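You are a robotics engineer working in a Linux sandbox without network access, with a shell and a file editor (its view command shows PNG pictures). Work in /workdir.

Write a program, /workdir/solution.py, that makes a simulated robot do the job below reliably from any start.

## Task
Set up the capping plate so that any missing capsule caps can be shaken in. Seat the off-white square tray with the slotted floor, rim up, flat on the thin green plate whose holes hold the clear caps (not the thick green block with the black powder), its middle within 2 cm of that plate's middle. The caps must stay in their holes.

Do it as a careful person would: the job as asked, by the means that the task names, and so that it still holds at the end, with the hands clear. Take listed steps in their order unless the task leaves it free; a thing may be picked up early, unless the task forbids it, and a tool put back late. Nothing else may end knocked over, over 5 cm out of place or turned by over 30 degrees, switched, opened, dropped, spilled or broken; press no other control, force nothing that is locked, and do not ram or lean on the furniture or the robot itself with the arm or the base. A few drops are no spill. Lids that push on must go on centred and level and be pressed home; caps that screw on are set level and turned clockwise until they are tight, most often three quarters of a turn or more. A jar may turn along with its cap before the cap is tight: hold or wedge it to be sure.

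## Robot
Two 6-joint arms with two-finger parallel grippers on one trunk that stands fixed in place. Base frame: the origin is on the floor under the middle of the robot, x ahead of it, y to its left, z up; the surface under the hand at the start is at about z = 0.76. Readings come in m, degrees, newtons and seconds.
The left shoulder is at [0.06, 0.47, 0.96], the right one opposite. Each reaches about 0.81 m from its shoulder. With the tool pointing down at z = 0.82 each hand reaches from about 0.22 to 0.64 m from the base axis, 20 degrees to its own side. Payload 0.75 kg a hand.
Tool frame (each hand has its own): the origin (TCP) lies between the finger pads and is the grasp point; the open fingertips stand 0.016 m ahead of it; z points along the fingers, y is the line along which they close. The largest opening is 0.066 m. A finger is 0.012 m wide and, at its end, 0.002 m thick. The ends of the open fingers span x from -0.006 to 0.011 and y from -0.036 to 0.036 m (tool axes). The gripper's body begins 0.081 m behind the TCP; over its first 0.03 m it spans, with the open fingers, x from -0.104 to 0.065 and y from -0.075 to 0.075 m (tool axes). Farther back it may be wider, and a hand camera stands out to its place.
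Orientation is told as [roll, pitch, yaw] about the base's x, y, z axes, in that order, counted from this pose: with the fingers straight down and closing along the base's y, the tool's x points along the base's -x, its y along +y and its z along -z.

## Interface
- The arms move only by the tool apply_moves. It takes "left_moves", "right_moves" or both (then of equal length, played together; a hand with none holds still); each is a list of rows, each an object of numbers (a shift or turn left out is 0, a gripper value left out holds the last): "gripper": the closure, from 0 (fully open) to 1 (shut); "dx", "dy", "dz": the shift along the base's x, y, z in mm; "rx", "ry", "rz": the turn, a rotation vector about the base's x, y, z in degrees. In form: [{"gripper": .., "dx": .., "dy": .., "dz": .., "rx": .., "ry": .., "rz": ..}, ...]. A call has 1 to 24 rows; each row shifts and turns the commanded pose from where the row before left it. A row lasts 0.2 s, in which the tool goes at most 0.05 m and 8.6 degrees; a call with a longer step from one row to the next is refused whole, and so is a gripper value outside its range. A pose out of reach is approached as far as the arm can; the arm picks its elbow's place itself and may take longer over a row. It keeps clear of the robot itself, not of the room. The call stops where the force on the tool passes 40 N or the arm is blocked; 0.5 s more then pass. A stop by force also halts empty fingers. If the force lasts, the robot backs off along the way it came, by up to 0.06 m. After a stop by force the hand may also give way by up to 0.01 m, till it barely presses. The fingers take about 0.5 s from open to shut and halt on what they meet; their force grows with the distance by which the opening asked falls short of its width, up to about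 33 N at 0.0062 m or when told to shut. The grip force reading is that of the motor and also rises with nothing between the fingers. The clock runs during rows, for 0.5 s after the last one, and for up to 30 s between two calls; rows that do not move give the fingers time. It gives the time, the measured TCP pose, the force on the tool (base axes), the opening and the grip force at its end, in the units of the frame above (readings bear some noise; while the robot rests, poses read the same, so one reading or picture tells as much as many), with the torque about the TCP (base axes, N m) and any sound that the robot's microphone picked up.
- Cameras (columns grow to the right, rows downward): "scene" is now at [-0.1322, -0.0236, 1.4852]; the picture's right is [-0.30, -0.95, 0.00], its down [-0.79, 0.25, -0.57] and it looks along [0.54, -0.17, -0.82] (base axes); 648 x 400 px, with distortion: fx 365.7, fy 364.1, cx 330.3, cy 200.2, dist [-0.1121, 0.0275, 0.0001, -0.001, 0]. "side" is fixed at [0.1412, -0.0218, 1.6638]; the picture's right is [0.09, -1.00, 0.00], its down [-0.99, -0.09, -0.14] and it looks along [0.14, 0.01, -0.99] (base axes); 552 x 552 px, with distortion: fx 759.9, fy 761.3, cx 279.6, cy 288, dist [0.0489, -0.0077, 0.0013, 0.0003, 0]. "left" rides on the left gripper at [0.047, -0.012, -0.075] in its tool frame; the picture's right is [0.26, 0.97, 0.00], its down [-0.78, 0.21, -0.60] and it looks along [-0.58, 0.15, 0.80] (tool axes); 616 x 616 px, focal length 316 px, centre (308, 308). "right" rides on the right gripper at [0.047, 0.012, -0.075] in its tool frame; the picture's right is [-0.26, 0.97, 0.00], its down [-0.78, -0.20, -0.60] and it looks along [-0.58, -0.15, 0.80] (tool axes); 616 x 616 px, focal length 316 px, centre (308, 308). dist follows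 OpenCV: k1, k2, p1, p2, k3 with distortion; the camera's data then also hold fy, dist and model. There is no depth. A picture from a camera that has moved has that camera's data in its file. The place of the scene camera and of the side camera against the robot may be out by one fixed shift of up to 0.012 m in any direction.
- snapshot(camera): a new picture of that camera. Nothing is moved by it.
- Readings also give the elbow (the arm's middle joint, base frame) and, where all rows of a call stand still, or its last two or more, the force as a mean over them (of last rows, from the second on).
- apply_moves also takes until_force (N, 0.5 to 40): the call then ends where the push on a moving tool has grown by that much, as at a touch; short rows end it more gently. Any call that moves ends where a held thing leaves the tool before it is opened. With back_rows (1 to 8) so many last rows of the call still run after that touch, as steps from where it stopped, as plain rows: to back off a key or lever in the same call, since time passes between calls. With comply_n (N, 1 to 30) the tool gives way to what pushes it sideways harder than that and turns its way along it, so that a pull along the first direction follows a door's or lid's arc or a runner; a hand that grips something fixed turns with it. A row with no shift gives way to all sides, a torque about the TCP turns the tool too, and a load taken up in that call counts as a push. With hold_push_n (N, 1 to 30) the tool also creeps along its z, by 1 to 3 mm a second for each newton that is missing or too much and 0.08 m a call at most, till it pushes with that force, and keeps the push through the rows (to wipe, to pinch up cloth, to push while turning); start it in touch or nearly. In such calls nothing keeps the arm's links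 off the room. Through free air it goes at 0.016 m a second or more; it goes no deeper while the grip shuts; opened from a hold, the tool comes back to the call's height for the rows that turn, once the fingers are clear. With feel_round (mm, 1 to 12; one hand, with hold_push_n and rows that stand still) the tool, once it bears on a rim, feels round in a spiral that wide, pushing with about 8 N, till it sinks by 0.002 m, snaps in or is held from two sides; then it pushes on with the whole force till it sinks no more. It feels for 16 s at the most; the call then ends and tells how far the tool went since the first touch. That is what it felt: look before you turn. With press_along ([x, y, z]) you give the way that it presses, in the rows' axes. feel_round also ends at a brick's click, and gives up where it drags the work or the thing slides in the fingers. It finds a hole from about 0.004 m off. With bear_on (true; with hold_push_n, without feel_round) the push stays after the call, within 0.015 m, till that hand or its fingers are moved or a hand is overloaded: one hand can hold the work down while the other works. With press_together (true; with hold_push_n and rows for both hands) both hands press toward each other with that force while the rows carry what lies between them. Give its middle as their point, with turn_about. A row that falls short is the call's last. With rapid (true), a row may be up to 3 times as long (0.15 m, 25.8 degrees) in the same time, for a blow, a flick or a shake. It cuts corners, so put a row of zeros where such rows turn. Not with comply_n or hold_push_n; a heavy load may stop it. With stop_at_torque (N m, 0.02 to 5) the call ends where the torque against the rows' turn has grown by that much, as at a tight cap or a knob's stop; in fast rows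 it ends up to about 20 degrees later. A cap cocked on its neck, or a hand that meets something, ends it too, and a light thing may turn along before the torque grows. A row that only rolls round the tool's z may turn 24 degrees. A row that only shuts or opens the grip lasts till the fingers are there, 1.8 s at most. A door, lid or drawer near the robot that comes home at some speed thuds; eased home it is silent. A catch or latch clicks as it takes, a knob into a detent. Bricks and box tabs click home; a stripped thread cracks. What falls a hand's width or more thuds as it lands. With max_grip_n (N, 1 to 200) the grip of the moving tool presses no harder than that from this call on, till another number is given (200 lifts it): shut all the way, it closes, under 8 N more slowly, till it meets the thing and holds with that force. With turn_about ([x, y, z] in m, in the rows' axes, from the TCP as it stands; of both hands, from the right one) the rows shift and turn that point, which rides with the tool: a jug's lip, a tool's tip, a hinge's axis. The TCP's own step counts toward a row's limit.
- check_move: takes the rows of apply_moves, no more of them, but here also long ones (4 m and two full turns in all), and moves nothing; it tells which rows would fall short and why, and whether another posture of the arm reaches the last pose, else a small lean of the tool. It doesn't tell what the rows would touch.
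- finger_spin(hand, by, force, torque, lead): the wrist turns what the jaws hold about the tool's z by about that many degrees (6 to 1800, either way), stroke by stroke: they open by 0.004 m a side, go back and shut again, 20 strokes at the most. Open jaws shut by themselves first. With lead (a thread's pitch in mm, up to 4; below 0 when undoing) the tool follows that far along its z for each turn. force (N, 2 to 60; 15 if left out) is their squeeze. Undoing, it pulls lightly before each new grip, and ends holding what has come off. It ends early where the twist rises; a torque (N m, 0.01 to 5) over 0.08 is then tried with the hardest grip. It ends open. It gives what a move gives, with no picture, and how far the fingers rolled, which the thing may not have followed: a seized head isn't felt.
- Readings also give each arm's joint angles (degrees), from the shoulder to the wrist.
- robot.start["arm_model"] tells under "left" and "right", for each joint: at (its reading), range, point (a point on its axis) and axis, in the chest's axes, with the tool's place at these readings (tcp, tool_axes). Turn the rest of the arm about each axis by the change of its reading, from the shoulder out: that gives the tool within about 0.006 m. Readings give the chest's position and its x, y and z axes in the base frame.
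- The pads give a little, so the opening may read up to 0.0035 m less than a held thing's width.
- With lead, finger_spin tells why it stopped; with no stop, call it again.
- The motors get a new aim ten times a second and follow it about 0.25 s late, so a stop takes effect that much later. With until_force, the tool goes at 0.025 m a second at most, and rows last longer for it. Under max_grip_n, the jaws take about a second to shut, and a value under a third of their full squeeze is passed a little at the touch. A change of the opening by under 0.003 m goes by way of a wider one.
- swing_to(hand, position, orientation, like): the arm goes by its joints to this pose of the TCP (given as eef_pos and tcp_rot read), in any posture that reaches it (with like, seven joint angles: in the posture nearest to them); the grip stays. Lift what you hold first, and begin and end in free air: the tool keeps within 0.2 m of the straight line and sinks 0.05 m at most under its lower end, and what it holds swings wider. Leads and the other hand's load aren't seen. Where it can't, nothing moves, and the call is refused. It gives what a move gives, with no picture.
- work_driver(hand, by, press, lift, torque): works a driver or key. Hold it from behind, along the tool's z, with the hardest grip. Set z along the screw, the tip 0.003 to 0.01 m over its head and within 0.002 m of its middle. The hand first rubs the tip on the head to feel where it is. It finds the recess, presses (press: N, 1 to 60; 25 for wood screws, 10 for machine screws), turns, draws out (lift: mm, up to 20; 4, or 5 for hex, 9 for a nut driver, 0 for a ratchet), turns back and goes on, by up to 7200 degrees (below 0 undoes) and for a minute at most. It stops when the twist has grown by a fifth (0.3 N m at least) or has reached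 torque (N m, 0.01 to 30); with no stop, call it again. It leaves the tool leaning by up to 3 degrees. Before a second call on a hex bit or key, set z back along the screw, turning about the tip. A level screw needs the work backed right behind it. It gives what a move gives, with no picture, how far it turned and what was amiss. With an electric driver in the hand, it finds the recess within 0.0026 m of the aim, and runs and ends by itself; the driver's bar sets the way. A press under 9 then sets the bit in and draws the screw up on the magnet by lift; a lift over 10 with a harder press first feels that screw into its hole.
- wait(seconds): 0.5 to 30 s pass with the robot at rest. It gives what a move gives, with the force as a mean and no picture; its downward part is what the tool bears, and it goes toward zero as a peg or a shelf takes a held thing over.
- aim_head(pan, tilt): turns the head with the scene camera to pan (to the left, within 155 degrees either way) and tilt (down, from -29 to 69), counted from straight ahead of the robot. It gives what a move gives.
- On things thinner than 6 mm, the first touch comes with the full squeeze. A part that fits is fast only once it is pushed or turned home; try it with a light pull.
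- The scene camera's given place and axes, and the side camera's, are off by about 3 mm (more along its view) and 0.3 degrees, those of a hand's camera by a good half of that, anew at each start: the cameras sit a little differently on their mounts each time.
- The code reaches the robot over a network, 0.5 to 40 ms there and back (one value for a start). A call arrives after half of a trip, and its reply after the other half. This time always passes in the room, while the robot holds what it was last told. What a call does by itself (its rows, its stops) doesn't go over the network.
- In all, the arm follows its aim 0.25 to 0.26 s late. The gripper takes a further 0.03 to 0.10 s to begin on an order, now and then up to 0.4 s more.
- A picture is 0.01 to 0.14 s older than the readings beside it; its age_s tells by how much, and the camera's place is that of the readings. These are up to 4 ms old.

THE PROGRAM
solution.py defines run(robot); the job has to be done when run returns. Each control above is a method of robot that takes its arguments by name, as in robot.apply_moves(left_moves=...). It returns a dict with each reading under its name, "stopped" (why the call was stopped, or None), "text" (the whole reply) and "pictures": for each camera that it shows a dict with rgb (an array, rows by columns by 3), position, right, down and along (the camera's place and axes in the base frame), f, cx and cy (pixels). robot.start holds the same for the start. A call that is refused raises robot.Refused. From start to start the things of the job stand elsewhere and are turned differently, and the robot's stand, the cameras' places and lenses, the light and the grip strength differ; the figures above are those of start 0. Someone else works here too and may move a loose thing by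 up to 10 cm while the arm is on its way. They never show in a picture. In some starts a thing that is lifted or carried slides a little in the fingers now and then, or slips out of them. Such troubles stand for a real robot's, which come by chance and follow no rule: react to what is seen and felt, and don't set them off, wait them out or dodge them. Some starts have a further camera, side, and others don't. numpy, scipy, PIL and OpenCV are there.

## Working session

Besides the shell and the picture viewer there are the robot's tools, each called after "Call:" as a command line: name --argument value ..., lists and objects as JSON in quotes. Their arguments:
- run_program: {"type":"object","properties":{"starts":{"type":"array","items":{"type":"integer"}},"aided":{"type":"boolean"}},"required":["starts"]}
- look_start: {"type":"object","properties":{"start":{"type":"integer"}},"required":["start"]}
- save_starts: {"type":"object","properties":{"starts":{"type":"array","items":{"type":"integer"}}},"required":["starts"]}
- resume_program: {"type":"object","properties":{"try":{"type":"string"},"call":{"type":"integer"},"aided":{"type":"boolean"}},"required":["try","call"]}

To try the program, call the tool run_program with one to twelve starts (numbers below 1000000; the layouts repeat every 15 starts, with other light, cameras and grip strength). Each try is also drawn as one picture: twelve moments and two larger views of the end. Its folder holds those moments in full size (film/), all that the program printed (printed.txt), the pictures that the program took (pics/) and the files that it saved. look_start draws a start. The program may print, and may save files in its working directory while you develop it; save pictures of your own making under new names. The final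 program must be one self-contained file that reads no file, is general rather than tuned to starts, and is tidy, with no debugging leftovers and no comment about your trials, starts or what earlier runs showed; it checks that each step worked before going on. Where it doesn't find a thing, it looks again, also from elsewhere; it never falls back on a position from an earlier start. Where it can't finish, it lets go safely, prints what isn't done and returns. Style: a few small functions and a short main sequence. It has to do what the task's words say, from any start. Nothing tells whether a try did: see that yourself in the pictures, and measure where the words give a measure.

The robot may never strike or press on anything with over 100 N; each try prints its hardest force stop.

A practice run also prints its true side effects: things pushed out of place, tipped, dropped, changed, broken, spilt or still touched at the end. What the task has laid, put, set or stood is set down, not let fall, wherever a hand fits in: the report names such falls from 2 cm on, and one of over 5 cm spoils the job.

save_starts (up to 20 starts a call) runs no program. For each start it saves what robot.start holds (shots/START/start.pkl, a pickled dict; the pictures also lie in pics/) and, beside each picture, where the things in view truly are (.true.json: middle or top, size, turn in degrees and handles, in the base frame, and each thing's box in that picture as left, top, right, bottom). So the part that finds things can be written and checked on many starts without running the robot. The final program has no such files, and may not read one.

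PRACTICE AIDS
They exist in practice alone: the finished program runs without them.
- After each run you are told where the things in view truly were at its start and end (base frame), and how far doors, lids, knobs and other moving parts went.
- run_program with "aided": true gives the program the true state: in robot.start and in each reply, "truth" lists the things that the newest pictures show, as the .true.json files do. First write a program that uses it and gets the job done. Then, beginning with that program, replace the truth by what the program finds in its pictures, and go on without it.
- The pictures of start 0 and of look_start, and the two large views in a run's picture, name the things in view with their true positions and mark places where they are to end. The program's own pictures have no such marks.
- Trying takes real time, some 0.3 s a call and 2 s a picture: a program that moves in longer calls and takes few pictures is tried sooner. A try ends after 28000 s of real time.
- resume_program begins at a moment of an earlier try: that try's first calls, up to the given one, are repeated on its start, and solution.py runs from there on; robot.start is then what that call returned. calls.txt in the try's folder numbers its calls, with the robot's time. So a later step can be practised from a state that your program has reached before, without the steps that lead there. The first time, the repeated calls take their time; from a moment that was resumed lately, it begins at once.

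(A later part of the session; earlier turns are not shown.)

Call:
run_program --starts '[308,309,310,311,312,313,314,315]'

```text
start 308: the program ran to its end; ended at 142 s after 143 calls; force stops 0; side effects: none; picture: runs/026_start308/film.png
truly, at the start (base frame, m): capsule shaker tray middle [0.394, 0.06, 0.774], turned -116.0 degrees; capping plate face top [0.403, -0.165, 0.772], turned 19.0 degrees; capsule cap middle [0.349, -0.149, 0.77], turned -41.0 degrees; capsule cap middle [0.345, -0.137, 0.77], turned 165.0 degrees; capsule cap middle [0.341, -0.124, 0.77], turned -79.0 degrees; capsule cap middle [0.362, -0.145, 0.77], turned -165.0 degrees; capsule cap middle [0.362, -0.186, 0.77], turned 50.0 degrees; capsule cap middle [0.353, -0.12, 0.77], turned 118.0 degrees; capsule cap middle [0.37, -0.169, 0.77], turned -56.0 degrees; capsule cap middle [0.354, -0.202, 0.77], turned 59.0 degrees; capsule cap middle [0.378, -0.153, 0.77], turned 128.0 degrees; capsule cap middle [0.391, -0.19, 0.77], turned 116.0 degrees; capsule cap middle [0.399, -0.173, 0.77], turned -136.0 degrees; capping plate middle [0.403, -0.165, 0.766], turned 19.0 degrees; capsule cap middle [0.427, -0.136, 0.77], turned -100.0 degrees; capsule cap middle [0.432, -0.148, 0.77], turned -100.0 degrees
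truly, at the end (base frame, m): capsule shaker tray middle [0.404, -0.165, 0.788], turned 19.0 degrees; capping plate face top [0.404, -0.165, 0.772], turned 19.0 degrees; capsule cap middle [0.355, -0.202, 0.77], turned 59.0 degrees; capsule cap middle [0.429, -0.218, 0.77], turned -84.0 degrees; capsule cap middle [0.446, -0.185, 0.77], turned 73.0 degrees; capping plate middle [0.404, -0.165, 0.766], turned 19.0 degrees; capsule cap middle [0.433, -0.148, 0.77], turned -99.0 degrees; sprung hole plate middle [0.66, 0.3, 0.793], slid to -0.0 (shut 0.0, open 0.014); powder guard frame middle [0.66, 0.3, 0.802], turned -90.0 degrees; body plate middle [0.66, 0.3, 0.784], turned -90.0 degrees; kitchen scale tare button middle [0.6, -0.569, 0.779], slid to -0.0 (shut 0.0, open 0.002)
truly, parts that move: sprung hole plate slides from 0 (shut) to 14 (open) mm: -0 at the start, -0 to -0 on the way, -0 at the end; kitchen scale tare button slides from 0 (shut) to 2 (open) mm: -0 at the start, -0 to -0 on the way, -0 at the end; pill box's Monday lid turns from 0 (shut) to 125 (open) degrees: -0 at the start, -0 to -0 on the way, -0 at the end; pill box's Tuesday lid turns from 0 (shut) to 125 (open) degrees: -0 at the start, -0 to -0 on the way, -0 at the end; pill box's Wednesday lid turns from 0 (shut) to 125 (open) degrees: -0 at the start, -0 to -0 on the way, -0 at the end; pill box's Thursday lid turns from 0 (shut) to 125 (open) degrees: -0 at the start, -0 to -0 on the way, -0 at the end
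Looking again: the right hand can't see the tray
The tray is seated on the capping plate.

start 309: the program ran to its end; ended at 110 s after 103 calls; force stops 0; side effects: none; picture: runs/026_start309/film.png
truly, at the start (base frame, m): capsule shaker tray middle [0.414, 0.133, 0.774], turned 41.0 degrees; capping plate face top [0.375, -0.197, 0.772], turned -52.0 degrees; capsule cap middle [0.385, -0.115, 0.77], turned -119.0 degrees; capsule cap middle [0.375, -0.123, 0.77], turned -167.0 degrees; capsule cap middle [0.393, -0.125, 0.77], turned -150.0 degrees; capsule cap middle [0.364, -0.131, 0.77], turned 165.0 degrees; capsule cap middle [0.372, -0.141, 0.77], turned -112.0 degrees; capsule cap middle [0.401, -0.135, 0.77], turned 47.0 degrees; capsule cap middle [0.391, -0.143, 0.77], turned -102.0 degrees; capsule cap middle [0.409, -0.146, 0.77], turned 2.0 degrees; capping plate middle [0.375, -0.197, 0.766], turned -52.0 degrees; middle plate middle [0.627, 0.036, 0.764], turned -91.0 degrees; filled capsule body middle [0.602, 0.254, 0.785], turned -4.0 degrees; filled capsule body middle [0.602, 0.267, 0.785], turned 108.0 degrees; filled capsule body middle [0.615, 0.254, 0.785], turned 175.0 degrees; filled capsule body middle [0.602, 0.28, 0.785], turned -104.0 degrees
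truly, at the end (base frame, m): capsule shaker tray middle [0.375, -0.197, 0.787], turned 38.0 degrees; capping plate face top [0.375, -0.197, 0.772], turned -52.0 degrees; capsule cap middle [0.349, -0.259, 0.77], turned -14.0 degrees; capsule cap middle [0.343, -0.23, 0.77], turned -148.0 degrees; capsule cap middle [0.317, -0.218, 0.77], turned -90.0 degrees; capping plate middle [0.375, -0.197, 0.766], turned -52.0 degrees; filled capsule body middle [0.602, 0.319, 0.785], turned 47.0 degrees; filled capsule body middle [0.602, 0.28, 0.785], turned -104.0 degrees; filled capsule body middle [0.602, 0.267, 0.785], turned 108.0 degrees; filled capsule body middle [0.602, 0.254, 0.785], turned -4.0 degrees; filled capsule body middle [0.615, 0.319, 0.785], turned 19.0 degrees; filled capsule body middle [0.615, 0.306, 0.785], turned -24.0 degrees; filled capsule body middle [0.615, 0.332, 0.785], turned 150.0 degrees; filled capsule body middle [0.615, 0.28, 0.785], turned -162.0 degrees; filled capsule body middle [0.615, 0.267, 0.785], turned -58.0 degrees; filled capsule body middle [0.615, 0.254, 0.785], turned 175.0 degrees
truly, parts that move: pill box's Monday lid turns from 0 (shut) to 125 (open) degrees: -0 at the start, -0 to -0 on the way, -0 at the end; pill box's Tuesday lid turns from 0 (shut) to 125 (open) degrees: -0 at the start, -0 to -0 on the way, -0 at the end; pill box's Wednesday lid turns from 0 (shut) to 125 (open) degrees: -0 at the start, -0 to -0 on the way, -0 at the end
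The tray is seated on the capping plate.

start 310: the program ran to its end; ended at 67 s after 64 calls; force stops 0; side effects: none; picture: runs/026_start310/film.png
truly, at the start (base frame, m): capsule shaker tray middle [0.343, 0.025, 0.774], turned 141.0 degrees; capping plate face top [0.494, -0.194, 0.772], turned -100.0 degrees; capsule cap middle [0.426, -0.242, 0.77], turned 147.0 degrees; capsule cap middle [0.433, -0.203, 0.77], turned -75.0 degrees; capsule cap middle [0.503, -0.255, 0.77], turned 121.0 degrees; capsule cap middle [0.435, -0.19, 0.77], turned 155.0 degrees; capsule cap middle [0.446, -0.126, 0.77], turned -179.0 degrees; capsule cap middle [0.44, -0.165, 0.77], turned -138.0 degrees; capsule cap middle [0.452, -0.167, 0.77], turned 11.0 degrees; capsule cap middle [0.444, -0.139, 0.77], turned -155.0 degrees; capping plate middle [0.494, -0.194, 0.766], turned -100.0 degrees; capsule cap middle [0.472, -0.131, 0.77], turned 142.0 degrees; middle plate middle [0.627, 0.086, 0.764], turned -91.0 degrees; kitchen scale tare button middle [0.6, -0.519, 0.779], slid to -0.0 (shut 0.0, open 0.002); kitchen scale middle [0.69, -0.47, 0.769], turned -94.0 degrees; pill box's Monday lid middle [0.572, -0.654, 0.784], turned to -0.0 degrees (shut 0.0, open 125.0)
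truly, at the end (base frame, m): capsule shaker tray middle [0.494, -0.194, 0.787], turned 170.0 degrees; capping plate face top [0.494, -0.194, 0.772], turned -100.0 degrees; capping plate middle [0.494, -0.194, 0.766], turned -100.0 degrees; sprung hole plate middle [0.66, 0.35, 0.793], slid to -0.0 (shut 0.0, open 0.014); powder guard frame middle [0.66, 0.35, 0.802], turned -90.0 degrees; kitchen scale tare button middle [0.6, -0.519, 0.779], slid to -0.0 (shut 0.0, open 0.002); body plate middle [0.66, 0.35, 0.784], turned -90.0 degrees
truly, parts that move: kitchen scale tare button slides from 0 (shut) to 2 (open) mm: -0 at the start, -0 to -0 on the way, -0 at the end; pill box's Monday lid turns from 0 (shut) to 125 (open) degrees: -0 at the start, -0 to -0 on the way, -0 at the end; sprung hole plate slides from 0 (shut) to 14 (open) mm: -0 at the start, -0 to -0 on the way, -0 at the end; pill box's Tuesday lid turns from 0 (shut) to 125 (open) degrees: -0 at the start, -0 to -0 on the way, -0 at the end; pill box's Wednesday lid turns from 0 (shut) to 125 (open) degrees: -0 at the start, -0 to -0 on the way, -0 at the end
The tray is seated on the capping plate.

start 311: the program ran to its end; ended at 147 s after 135 calls; force stops 0; side effects: none; picture: runs/026_start311/film.png
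truly, at the start (base frame, m): capsule shaker tray middle [0.378, 0.188, 0.774], turned -93.0 degrees; capping plate face top [0.444, -0.115, 0.772], turned 13.0 degrees; capsule cap middle [0.376, -0.084, 0.77], turned -102.0 degrees; capsule cap middle [0.379, -0.097, 0.77], turned -129.0 degrees; capsule cap middle [0.392, -0.094, 0.77], turned -47.0 degrees; capping plate middle [0.444, -0.115, 0.766], turned 13.0 degrees; middle plate middle [0.627, 0.136, 0.764], turned -91.0 degrees; powder guard frame middle [0.66, 0.4, 0.802], turned -90.0 degrees; sprung hole plate middle [0.66, 0.4, 0.793], slid to -0.0 (shut 0.0, open 0.014); body plate middle [0.66, 0.4, 0.784], turned -90.0 degrees
truly, at the end (base frame, m): capsule shaker tray middle [0.444, -0.114, 0.786], turned -76.0 degrees; capping plate face top [0.444, -0.115, 0.772], turned 14.0 degrees; capping plate middle [0.444, -0.115, 0.766], turned 14.0 degrees; capsule cap middle [0.376, -0.084, 0.77], turned -101.0 degrees; capsule cap middle [0.373, -0.072, 0.77], turned -57.0 degrees; capsule cap middle [0.411, -0.062, 0.77], turned 68.0 degrees; kitchen scale tare button middle [0.6, -0.469, 0.779], slid to -0.0 (shut 0.0, open 0.002); sprung hole plate middle [0.66, 0.4, 0.793], slid to -0.0 (shut 0.0, open 0.014); powder guard frame middle [0.66, 0.4, 0.802], turned -90.0 degrees; body plate middle [0.66, 0.4, 0.784], turned -90.0 degrees; middle plate middle [0.627, 0.136, 0.764], turned -91.0 degrees; pill box's Monday lid middle [0.572, -0.604, 0.784], turned to -0.0 degrees (shut 0.0, open 125.0); kitchen scale middle [0.69, -0.42, 0.769], turned -94.0 degrees
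truly, parts that move: sprung hole plate slides from 0 (shut) to 14 (open) mm: -0 at the start, -0 to -0 on the way, -0 at the end; kitchen scale tare button slides from 0 (shut) to 2 (open) mm: -0 at the start, -0 to -0 on the way, -0 at the end; pill box's Monday lid turns from 0 (shut) to 125 (open) degrees: -0 at the start, -0 to -0 on the way, -0 at the end; pill box's Tuesday lid turns from 0 (shut) to 125 (open) degrees: -0 at the start, -0 to -0 on the way, -0 at the end
Looking again: the tray has worked loose in the fingers
The tray is seated on the capping plate.

start 312: the program ran to its end; ended at 83 s after 76 calls; force stops 0; side effects: none; picture: runs/026_start312/film.png
truly, at the start (base frame, m): capsule shaker tray middle [0.34, 0.107, 0.774], turned -6.0 degrees; capping plate face top [0.422, -0.156, 0.772], turned -135.0 degrees; capsule cap middle [0.403, -0.22, 0.77], turned -114.0 degrees; capsule cap middle [0.394, -0.211, 0.77], turned 86.0 degrees; capsule cap middle [0.413, -0.23, 0.77], turned -64.0 degrees; capsule cap middle [0.413, -0.211, 0.77], turned -132.0 degrees; capsule cap middle [0.404, -0.202, 0.77], turned 151.0 degrees; capsule cap middle [0.385, -0.202, 0.77], turned -147.0 degrees; capsule cap middle [0.422, -0.239, 0.77], turned -97.0 degrees; capsule cap middle [0.394, -0.193, 0.77], turned 33.0 degrees; capsule cap middle [0.422, -0.202, 0.77], turned 147.0 degrees; capsule cap middle [0.413, -0.193, 0.77], turned 106.0 degrees; capsule cap middle [0.431, -0.23, 0.77], turned 34.0 degrees; capsule cap middle [0.376, -0.193, 0.77], turned -166.0 degrees; capsule cap middle [0.431, -0.211, 0.77], turned 166.0 degrees; capsule cap middle [0.404, -0.184, 0.77], turned 106.0 degrees
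truly, at the end (base frame, m): capsule shaker tray middle [0.422, -0.156, 0.786], turned 45.0 degrees; capping plate face top [0.422, -0.156, 0.772], turned -135.0 degrees; capsule cap middle [0.376, -0.174, 0.77], turned -70.0 degrees; capping plate middle [0.422, -0.156, 0.766], turned -135.0 degrees; sprung hole plate middle [0.66, 0.35, 0.793], slid to -0.0 (shut 0.0, open 0.014); powder guard frame middle [0.66, 0.35, 0.802], turned -90.0 degrees; kitchen scale tare button middle [0.6, -0.519, 0.779], slid to -0.0 (shut 0.0, open 0.002); body plate middle [0.66, 0.35, 0.784], turned -90.0 degrees
truly, parts that move: sprung hole plate slides from 0 (shut) to 14 (open) mm: -0 at the start, -0 to -0 on the way, -0 at the end; pill box's Monday lid turns from 0 (shut) to 125 (open) degrees: -0 at the start, -0 to -0 on the way, -0 at the end; pill box's Tuesday lid turns from 0 (shut) to 125 (open) degrees: -0 at the start, -0 to -0 on the way, -0 at the end; kitchen scale tare button slides from 0 (shut) to 2 (open) mm: -0 at the start, -0 to -0 on the way, -0 at the end
Looking again: the tray has been moved
The tray is seated on the capping plate.

start 313: the program ran to its end; ended at 121 s after 106 calls; force stops 0; side effects: none; picture: runs/026_start313/film.png
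truly, at the start (base frame, m): capsule shaker tray middle [0.433, 0.13, 0.774], turned -106.0 degrees; capping plate face top [0.364, -0.205, 0.772], turned 7.0 degrees; capsule cap middle [0.37, -0.198, 0.77], turned 76.0 degrees; capsule cap middle [0.357, -0.2, 0.77], turned -35.0 degrees; capsule cap middle [0.358, -0.212, 0.77], turned -148.0 degrees; capsule cap middle [0.383, -0.196, 0.77], turned 45.0 degrees; capsule cap middle [0.384, -0.209, 0.77], turned 100.0 degrees; capsule cap middle [0.368, -0.185, 0.77], turned 82.0 degrees; capsule cap middle [0.373, -0.224, 0.77], turned -101.0 degrees; capsule cap middle [0.355, -0.187, 0.77], turned -25.0 degrees; capsule cap middle [0.36, -0.225, 0.77], turned 34.0 degrees; capsule cap middle [0.345, -0.214, 0.77], turned 94.0 degrees; capsule cap middle [0.381, -0.183, 0.77], turned 30.0 degrees; capsule cap middle [0.386, -0.222, 0.77], turned -32.0 degrees; capsule cap middle [0.342, -0.188, 0.77], turned 116.0 degrees; capsule cap middle [0.347, -0.227, 0.77], turned 104.0 degrees
truly, at the end (base frame, m): capsule shaker tray middle [0.364, -0.205, 0.787], turned -83.0 degrees; capping plate face top [0.364, -0.205, 0.772], turned 7.0 degrees; capsule cap middle [0.313, -0.27, 0.77], turned -71.0 degrees; capsule cap middle [0.312, -0.257, 0.77], turned 134.0 degrees; capsule cap middle [0.323, -0.242, 0.77], turned 11.0 degrees; capsule cap middle [0.336, -0.241, 0.77], turned 69.0 degrees; capsule cap middle [0.31, -0.244, 0.77], turned -111.0 degrees; capsule cap middle [0.321, -0.23, 0.77], turned -54.0 degrees; capsule cap middle [0.308, -0.231, 0.77], turned 47.0 degrees; capsule cap middle [0.319, -0.217, 0.77], turned 38.0 degrees; capsule cap middle [0.332, -0.215, 0.77], turned -127.0 degrees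; capsule cap middle [0.307, -0.218, 0.77], turned -123.0 degrees; capsule cap middle [0.318, -0.204, 0.77], turned -64.0 degrees; capsule cap middle [0.331, -0.202, 0.77], turned -68.0 degrees; capsule cap middle [0.357, -0.199, 0.77], turned -35.0 degrees; capping plate middle [0.364, -0.205, 0.766], turned 7.0 degrees
truly, parts that move: pill box's Monday lid turns from 0 (shut) to 125 (open) degrees: -0 at the start, -0 to -0 on the way, -0 at the end; pill box's Tuesday lid turns from 0 (shut) to 125 (open) degrees: -0 at the start, -0 to -0 on the way, -0 at the end; sprung hole plate slides from 0 (shut) to 14 (open) mm: -0 at the start, -0 to -0 on the way, -0 at the end; pill box's Wednesday lid turns from 0 (shut) to 125 (open) degrees: -0 at the start, -0 to -0 on the way, -0 at the end
Looking again: the tray has been moved
The tray is seated on the capping plate.

start 314: the program ran to its end; ended at 128 s after 122 calls; force stops 0; side effects: none; picture: runs/026_start314/film.png
truly, at the start (base frame, m): capsule shaker tray middle [0.354, 0.186, 0.774], turned 172.0 degrees; capping plate face top [0.408, -0.137, 0.772], turned 100.0 degrees; capsule cap middle [0.351, -0.154, 0.77], turned -108.0 degrees; capsule cap middle [0.345, -0.115, 0.77], turned 19.0 degrees; capsule cap middle [0.362, -0.139, 0.77], turned 178.0 degrees; capsule cap middle [0.36, -0.126, 0.77], turned -7.0 degrees; capsule cap middle [0.342, -0.102, 0.77], turned -90.0 degrees; capsule cap middle [0.357, -0.113, 0.77], turned 41.0 degrees; capsule cap middle [0.355, -0.1, 0.77], turned -47.0 degrees; capsule cap middle [0.34, -0.089, 0.77], turned 138.0 degrees; capsule cap middle [0.368, -0.098, 0.77], turned 104.0 degrees; capsule cap middle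 [0.361, -0.205, 0.77], turned 33.0 degrees; capsule cap middle [0.366, -0.085, 0.77], turned 121.0 degrees; capsule cap middle [0.398, -0.119, 0.77], turned 138.0 degrees; capping plate middle [0.408, -0.137, 0.766], turned 100.0 degrees
truly, at the end (base frame, m): capsule shaker tray middle [0.408, -0.137, 0.788], turned -169.0 degrees; capping plate face top [0.408, -0.136, 0.772], turned 100.0 degrees; capping plate middle [0.408, -0.136, 0.766], turned 100.0 degrees; kitchen scale tare button middle [0.65, -0.469, 0.779], slid to -0.0 (shut 0.0, open 0.002)
truly, parts that move: kitchen scale tare button slides from 0 (shut) to 2 (open) mm: -0 at the start, -0 to -0 on the way, -0 at the end; sprung hole plate slides from 0 (shut) to 14 (open) mm: -0 at the start, -0 to -0 on the way, -0 at the end; pill box's Wednesday lid turns from 0 (shut) to 125 (open) degrees: -0 at the start, -0 to -0 on the way, -0 at the end; pill box's Tuesday lid turns from 0 (shut) to 125 (open) degrees: -0 at the start, -0 to -0 on the way, -0 at the end; pill box's Thursday lid turns from 0 (shut) to 125 (open) degrees: -0 at the start, -0 to -0 on the way, -0 at the end; pill box's Friday lid turns from 0 (shut) to 125 (open) degrees: -0 at the start, -0 to -0 on the way, -0 at the end; pill box's Monday lid turns from 0 (shut) to 125 (open) degrees: -0 at the start, -0 to -0 on the way, -0 at the end
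Looking again: the tray has worked loose in the fingers
The tray is seated on the capping plate.

start 315: the program ran to its end; ended at 158 s after 146 calls; force stops 0; side effects: none; picture: runs/026_start315/film.png
truly, at the start (base frame, m): capsule shaker tray middle [0.377, 0.106, 0.774], turned 80.0 degrees; capping plate face top [0.323, -0.169, 0.772], turned 100.0 degrees; capsule cap middle [0.353, -0.223, 0.77], turned 141.0 degrees; capsule cap middle [0.365, -0.221, 0.77], turned -18.0 degrees; capsule cap middle [0.35, -0.21, 0.77], turned 39.0 degrees; capsule cap middle [0.34, -0.225, 0.77], turned -29.0 degrees; capsule cap middle [0.378, -0.218, 0.77], turned -132.0 degrees; capsule cap middle [0.338, -0.213, 0.77], turned 132.0 degrees; capsule cap middle [0.376, -0.206, 0.77], turned 79.0 degrees; capsule cap middle [0.327, -0.228, 0.77], turned -36.0 degrees; capsule cap middle [0.374, -0.193, 0.77], turned -167.0 degrees; capsule cap middle [0.389, -0.203, 0.77], turned 45.0 degrees; capsule cap middle [0.346, -0.185, 0.77], turned -162.0 degrees; capsule cap middle [0.358, -0.182, 0.77], turned -44.0 degrees; capsule cap middle [0.32, -0.189, 0.77], turned -42.0 degrees; capsule cap middle [0.31, -0.205, 0.77], turned 154.0 degrees
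truly, at the end (base frame, m): capsule shaker tray middle [0.323, -0.169, 0.788], turned 101.0 degrees; capping plate face top [0.323, -0.169, 0.772], turned 100.0 degrees; capsule cap middle [0.314, -0.23, 0.77], turned -145.0 degrees; capsule cap middle [0.327, -0.228, 0.77], turned -36.0 degrees; capsule cap middle [0.302, -0.232, 0.77], turned -43.0 degrees; capsule cap middle [0.34, -0.225, 0.77], turned -29.0 degrees; capsule cap middle [0.353, -0.223, 0.77], turned 140.0 degrees; capsule cap middle [0.312, -0.217, 0.77], turned -128.0 degrees; capsule cap middle [0.325, -0.215, 0.77], turned 31.0 degrees; capsule cap middle [0.338, -0.213, 0.77], turned 131.0 degrees; capsule cap middle [0.271, -0.212, 0.77], turned -161.0 degrees; capping plate middle [0.323, -0.169, 0.766], turned 100.0 degrees; sprung hole plate middle [0.66, 0.25, 0.793], slid to -0.0 (shut 0.0, open 0.014); powder guard frame middle [0.66, 0.25, 0.802], turned -90.0 degrees; body plate middle [0.66, 0.25, 0.784], turned -90.0 degrees; filled capsule body middle [0.68, 0.269, 0.785], turned -12.0 degrees
truly, parts that move: sprung hole plate slides from 0 (shut) to 14 (open) mm: -0 at the start, -0 to -0 on the way, -0 at the end
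Looking again: the tray has worked loose in the fingers
Looking again: the right hand was stopped: stopped in row 1 (right hand): the held thing left the tool; the commanded pose is now the measured one
The tray is seated on the capping plate.
```

View /workdir/runs/026_start315/film.png

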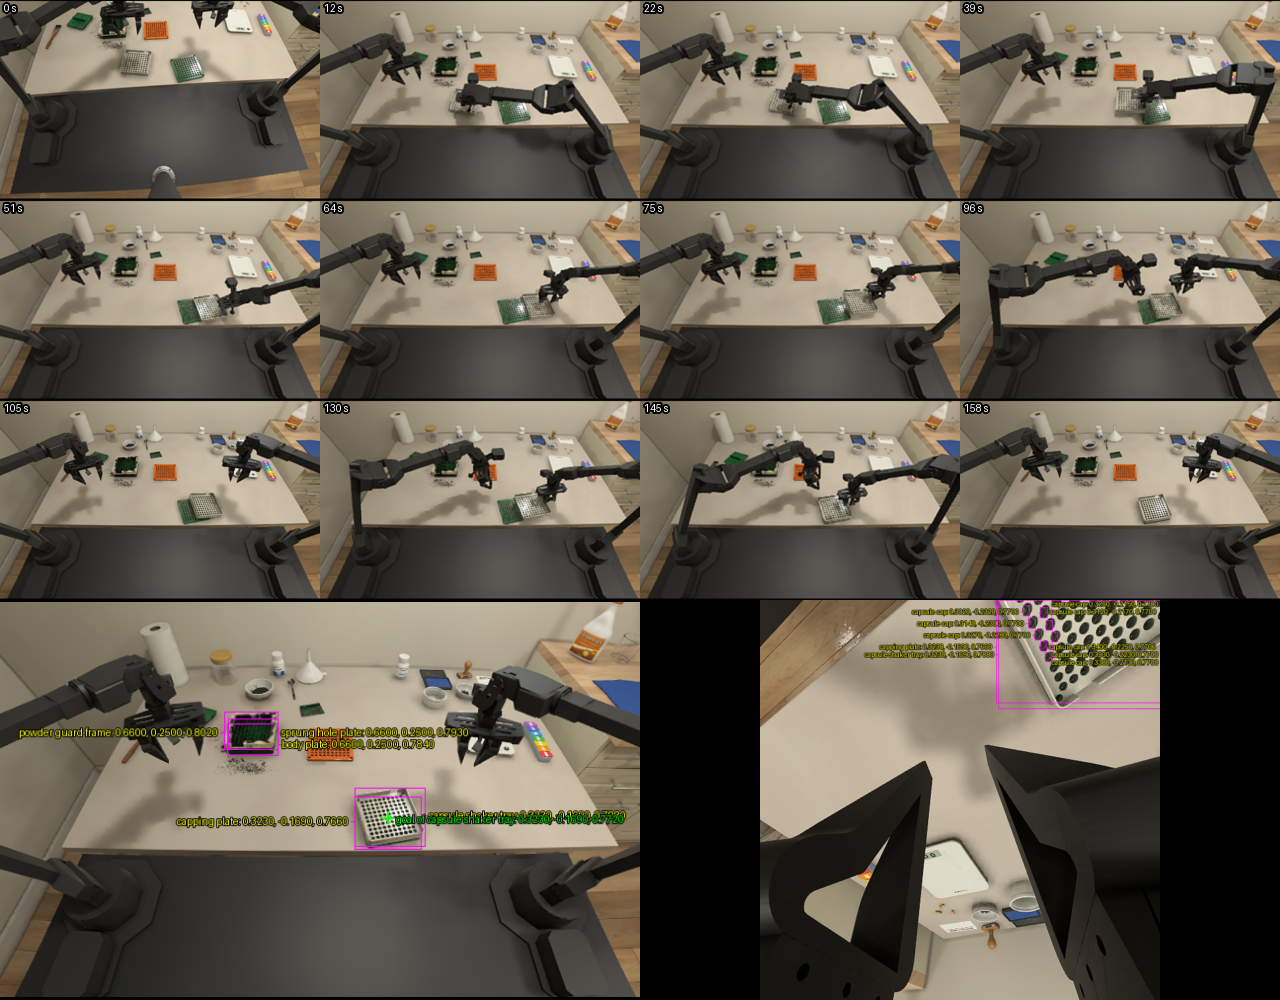

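View /workdir/runs/026_start308/film.png

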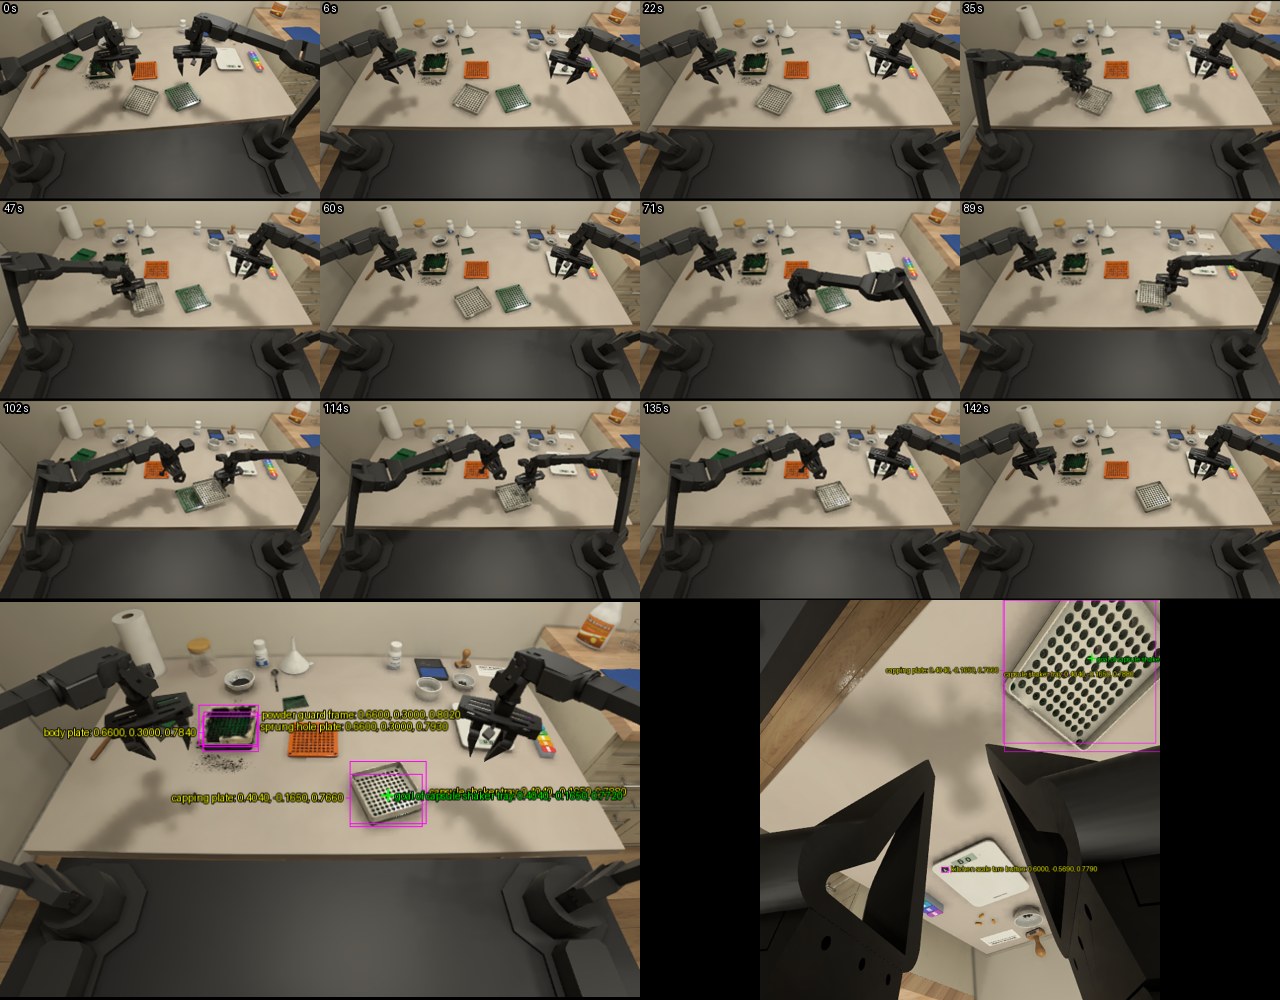

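```bash
cd /workdir && ls runs/026_start308 runs/026_start308/pics && cut -c1-170 runs/026_start308/calls.txt | sed -n 1,150p
```

```text
runs/026_start308:
calls.txt
film
film.png
pics
printed.txt
solution.py

runs/026_start308/pics:
000_left.json
000_left.png
000_right.json
000_right.png
000_scene.json
000_scene.png
000_side.json
000_side.png
005_scene.json
005_scene.png
009_right.json
009_right.png
011_right.json
011_right.png
012_right.json
012_right.png
019_scene.json
019_scene.png
023_left.json
023_left.png
025_left.json
025_left.png
027_left.json
027_left.png
034_left.json
034_left.png
037_left.json
037_left.png
038_left.json
038_left.png
040_left.json
040_left.png
042_left.json
042_left.png
045_left.json
045_left.png
047_left.json
047_left.png
057_scene.json
057_scene.png
061_right.json
061_right.png
065_right.json
065_right.png
074_right.json
074_right.png
076_right.json
076_right.png
077_right.json
077_right.png
079_right.json
079_right.png
082_right.json
082_right.png
084_right.json
084_right.png
086_right.json
086_right.png
088_right.json
088_right.png
091_right.json
091_right.png
093_right.json
093_right.png
095_right.json
095_right.png
099_right.json
099_right.png
104_left.json
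104_left.png
105_right.json
105_right.png
107_right.json
107_right.png
109_right.json
109_right.png
112_right.json
112_right.png
113_left.json
113_left.png
115_right.json
115_right.png
116_left.json
116_left.png
118_right.json
118_right.png
119_left.json
119_left.png
121_right.json
121_right.png
122_left.json
122_left.png
125_right.json
125_right.png
126_left.json
126_left.png
128_right.json
128_right.png
129_left.json
129_left.png
131_right.json
131_right.png
132_left.json
132_left.png
134_right.json
134_right.png
135_left.json
135_left.png
137_right.json
137_right.png
138_left.json
138_left.png
141_right.json
141_right.png
142_left.json
142_left.png
144_right.json
144_right.png
145_left.json
145_left.png
147_right.json
147_right.png
148_left.json
148_left.png
150_right.json
150_right.png
151_left.json
151_left.png
154_right.json
154_right.png
155_left.json
155_left.png
161_left.json
161_left.png
164_scene.json
164_scene.png
1 2.4 s apply_moves
2 5.1 s apply_moves
3 6.2 s aim_head
4 6.2 s snapshot
5 7.7 s apply_moves
6 11.6 s apply_moves
7 11.6 s snapshot
8 13.3 s apply_moves
9 13.3 s snapshot
10 13.4 s snapshot
11 14.6 s apply_moves
12 15.7 s apply_moves
13 17.7 s apply_moves
14 21.4 s apply_moves
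15 22.4 s aim_head
16 22.5 s snapshot
17 25.8 s apply_moves
18 29.0 s apply_moves
19 29.0 s snapshot
20 30.8 s apply_moves
21 30.9 s snapshot
22 32.2 s apply_moves
23 32.3 s snapshot
24 33.6 s apply_moves
25 35.1 s apply_moves
26 36.7 s apply_moves
27 37.8 s apply_moves
28 39.5 s apply_moves
29 39.5 s snapshot
30 40.7 s apply_moves
31 40.7 s snapshot
32 40.8 s snapshot
33 42.7 s apply_moves
34 42.7 s snapshot
35 44.7 s apply_moves
36 44.7 s snapshot
37 46.7 s apply_moves
38 46.7 s snapshot
39 48.7 s apply_moves
40 48.7 s snapshot
41 50.4 s apply_moves
42 51.8 s apply_moves
43 52.7 s apply_moves
44 53.8 s apply_moves
45 55.7 s apply_moves
46 58.6 s apply_moves
47 59.6 s aim_head
48 59.6 s snapshot
49 61.3 s apply_moves
50 65.4 s apply_moves
51 65.4 s snapshot
52 67.3 s apply_moves
53 68.4 s apply_moves
54 69.5 s apply_moves
55 69.5 s snapshot
56 71.0 s apply_moves
57 72.7 s apply_moves
58 73.8 s apply_moves
59 75.4 s apply_moves
60 76.5 s apply_moves
61 78.2 s apply_moves
62 78.2 s snapshot
63 79.5 s apply_moves
64 79.5 s snapshot
65 79.5 s snapshot
66 81.1 s apply_moves
67 81.1 s snapshot
68 82.7 s apply_moves
69 82.7 s snapshot
70 84.3 s apply_moves
71 84.3 s snapshot
72 85.9 s apply_moves
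73 85.9 s snapshot
74 87.4 s apply_moves
75 87.5 s snapshot
76 89.0 s apply_moves
77 89.0 s snapshot
78 90.6 s apply_moves
79 90.6 s snapshot
80 92.2 s apply_moves
81 92.2 s snapshot
82 93.8 s apply_moves
83 95.1 s apply_moves
84 95.1 s snapshot
85 96.2 s apply_moves
86 101.6 s apply_moves
87 102.8 s apply_moves
88 102.8 s snapshot
89 103.1 s snapshot
90 104.5 s apply_moves
91 104.5 s snapshot
92 105.8 s apply_moves
93 105.8 s snapshot
94 107.4 s apply_moves
95 107.4 s snapshot
96 107.5 s snapshot
97 109.2 s apply_moves
98 109.2 s snapshot
99 109.2 s snapshot
100 110.9 s apply_moves
101 110.9 s snapshot
102 110.9 s snapshot
103 112.5 s apply_moves
104 112.5 s snapshot
105 112.6 s snapshot
106 114.0 s apply_moves
107 114.0 s snapshot
108 114.1 s snapshot
109 115.5 s apply_moves
110 115.5 s snapshot
111 115.5 s snapshot
112 117.0 s apply_moves
113 117.0 s snapshot
114 117.1 s snapshot
115 118.5 s apply_moves
116 118.5 s snapshot
117 118.5 s snapshot
118 120.0 s apply_moves
119 120.0 s snapshot
120 120.1 s snapshot
121 121.5 s apply_moves
122 121.6 s snapshot
123 121.6 s snapshot
124 123.1 s apply_moves
125 123.1 s snapshot
126 123.1 s snapshot
127 124.5 s apply_moves
128 124.5 s snapshot
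129 124.6 s snapshot
130 126.0 s apply_moves
131 126.0 s snapshot
132 126.1 s snapshot
133 127.6 s apply_moves
134 127.6 s snapshot
135 127.7 s snapshot
136 128.9 s apply_moves
137 130.1 s apply_moves
138 132.0 s apply_moves
139 135.1 s apply_moves
140 135.1 s snapshot
141 140.7 s apply_moves
142 141.7 s aim_head
143 141.7 s snapshot
```

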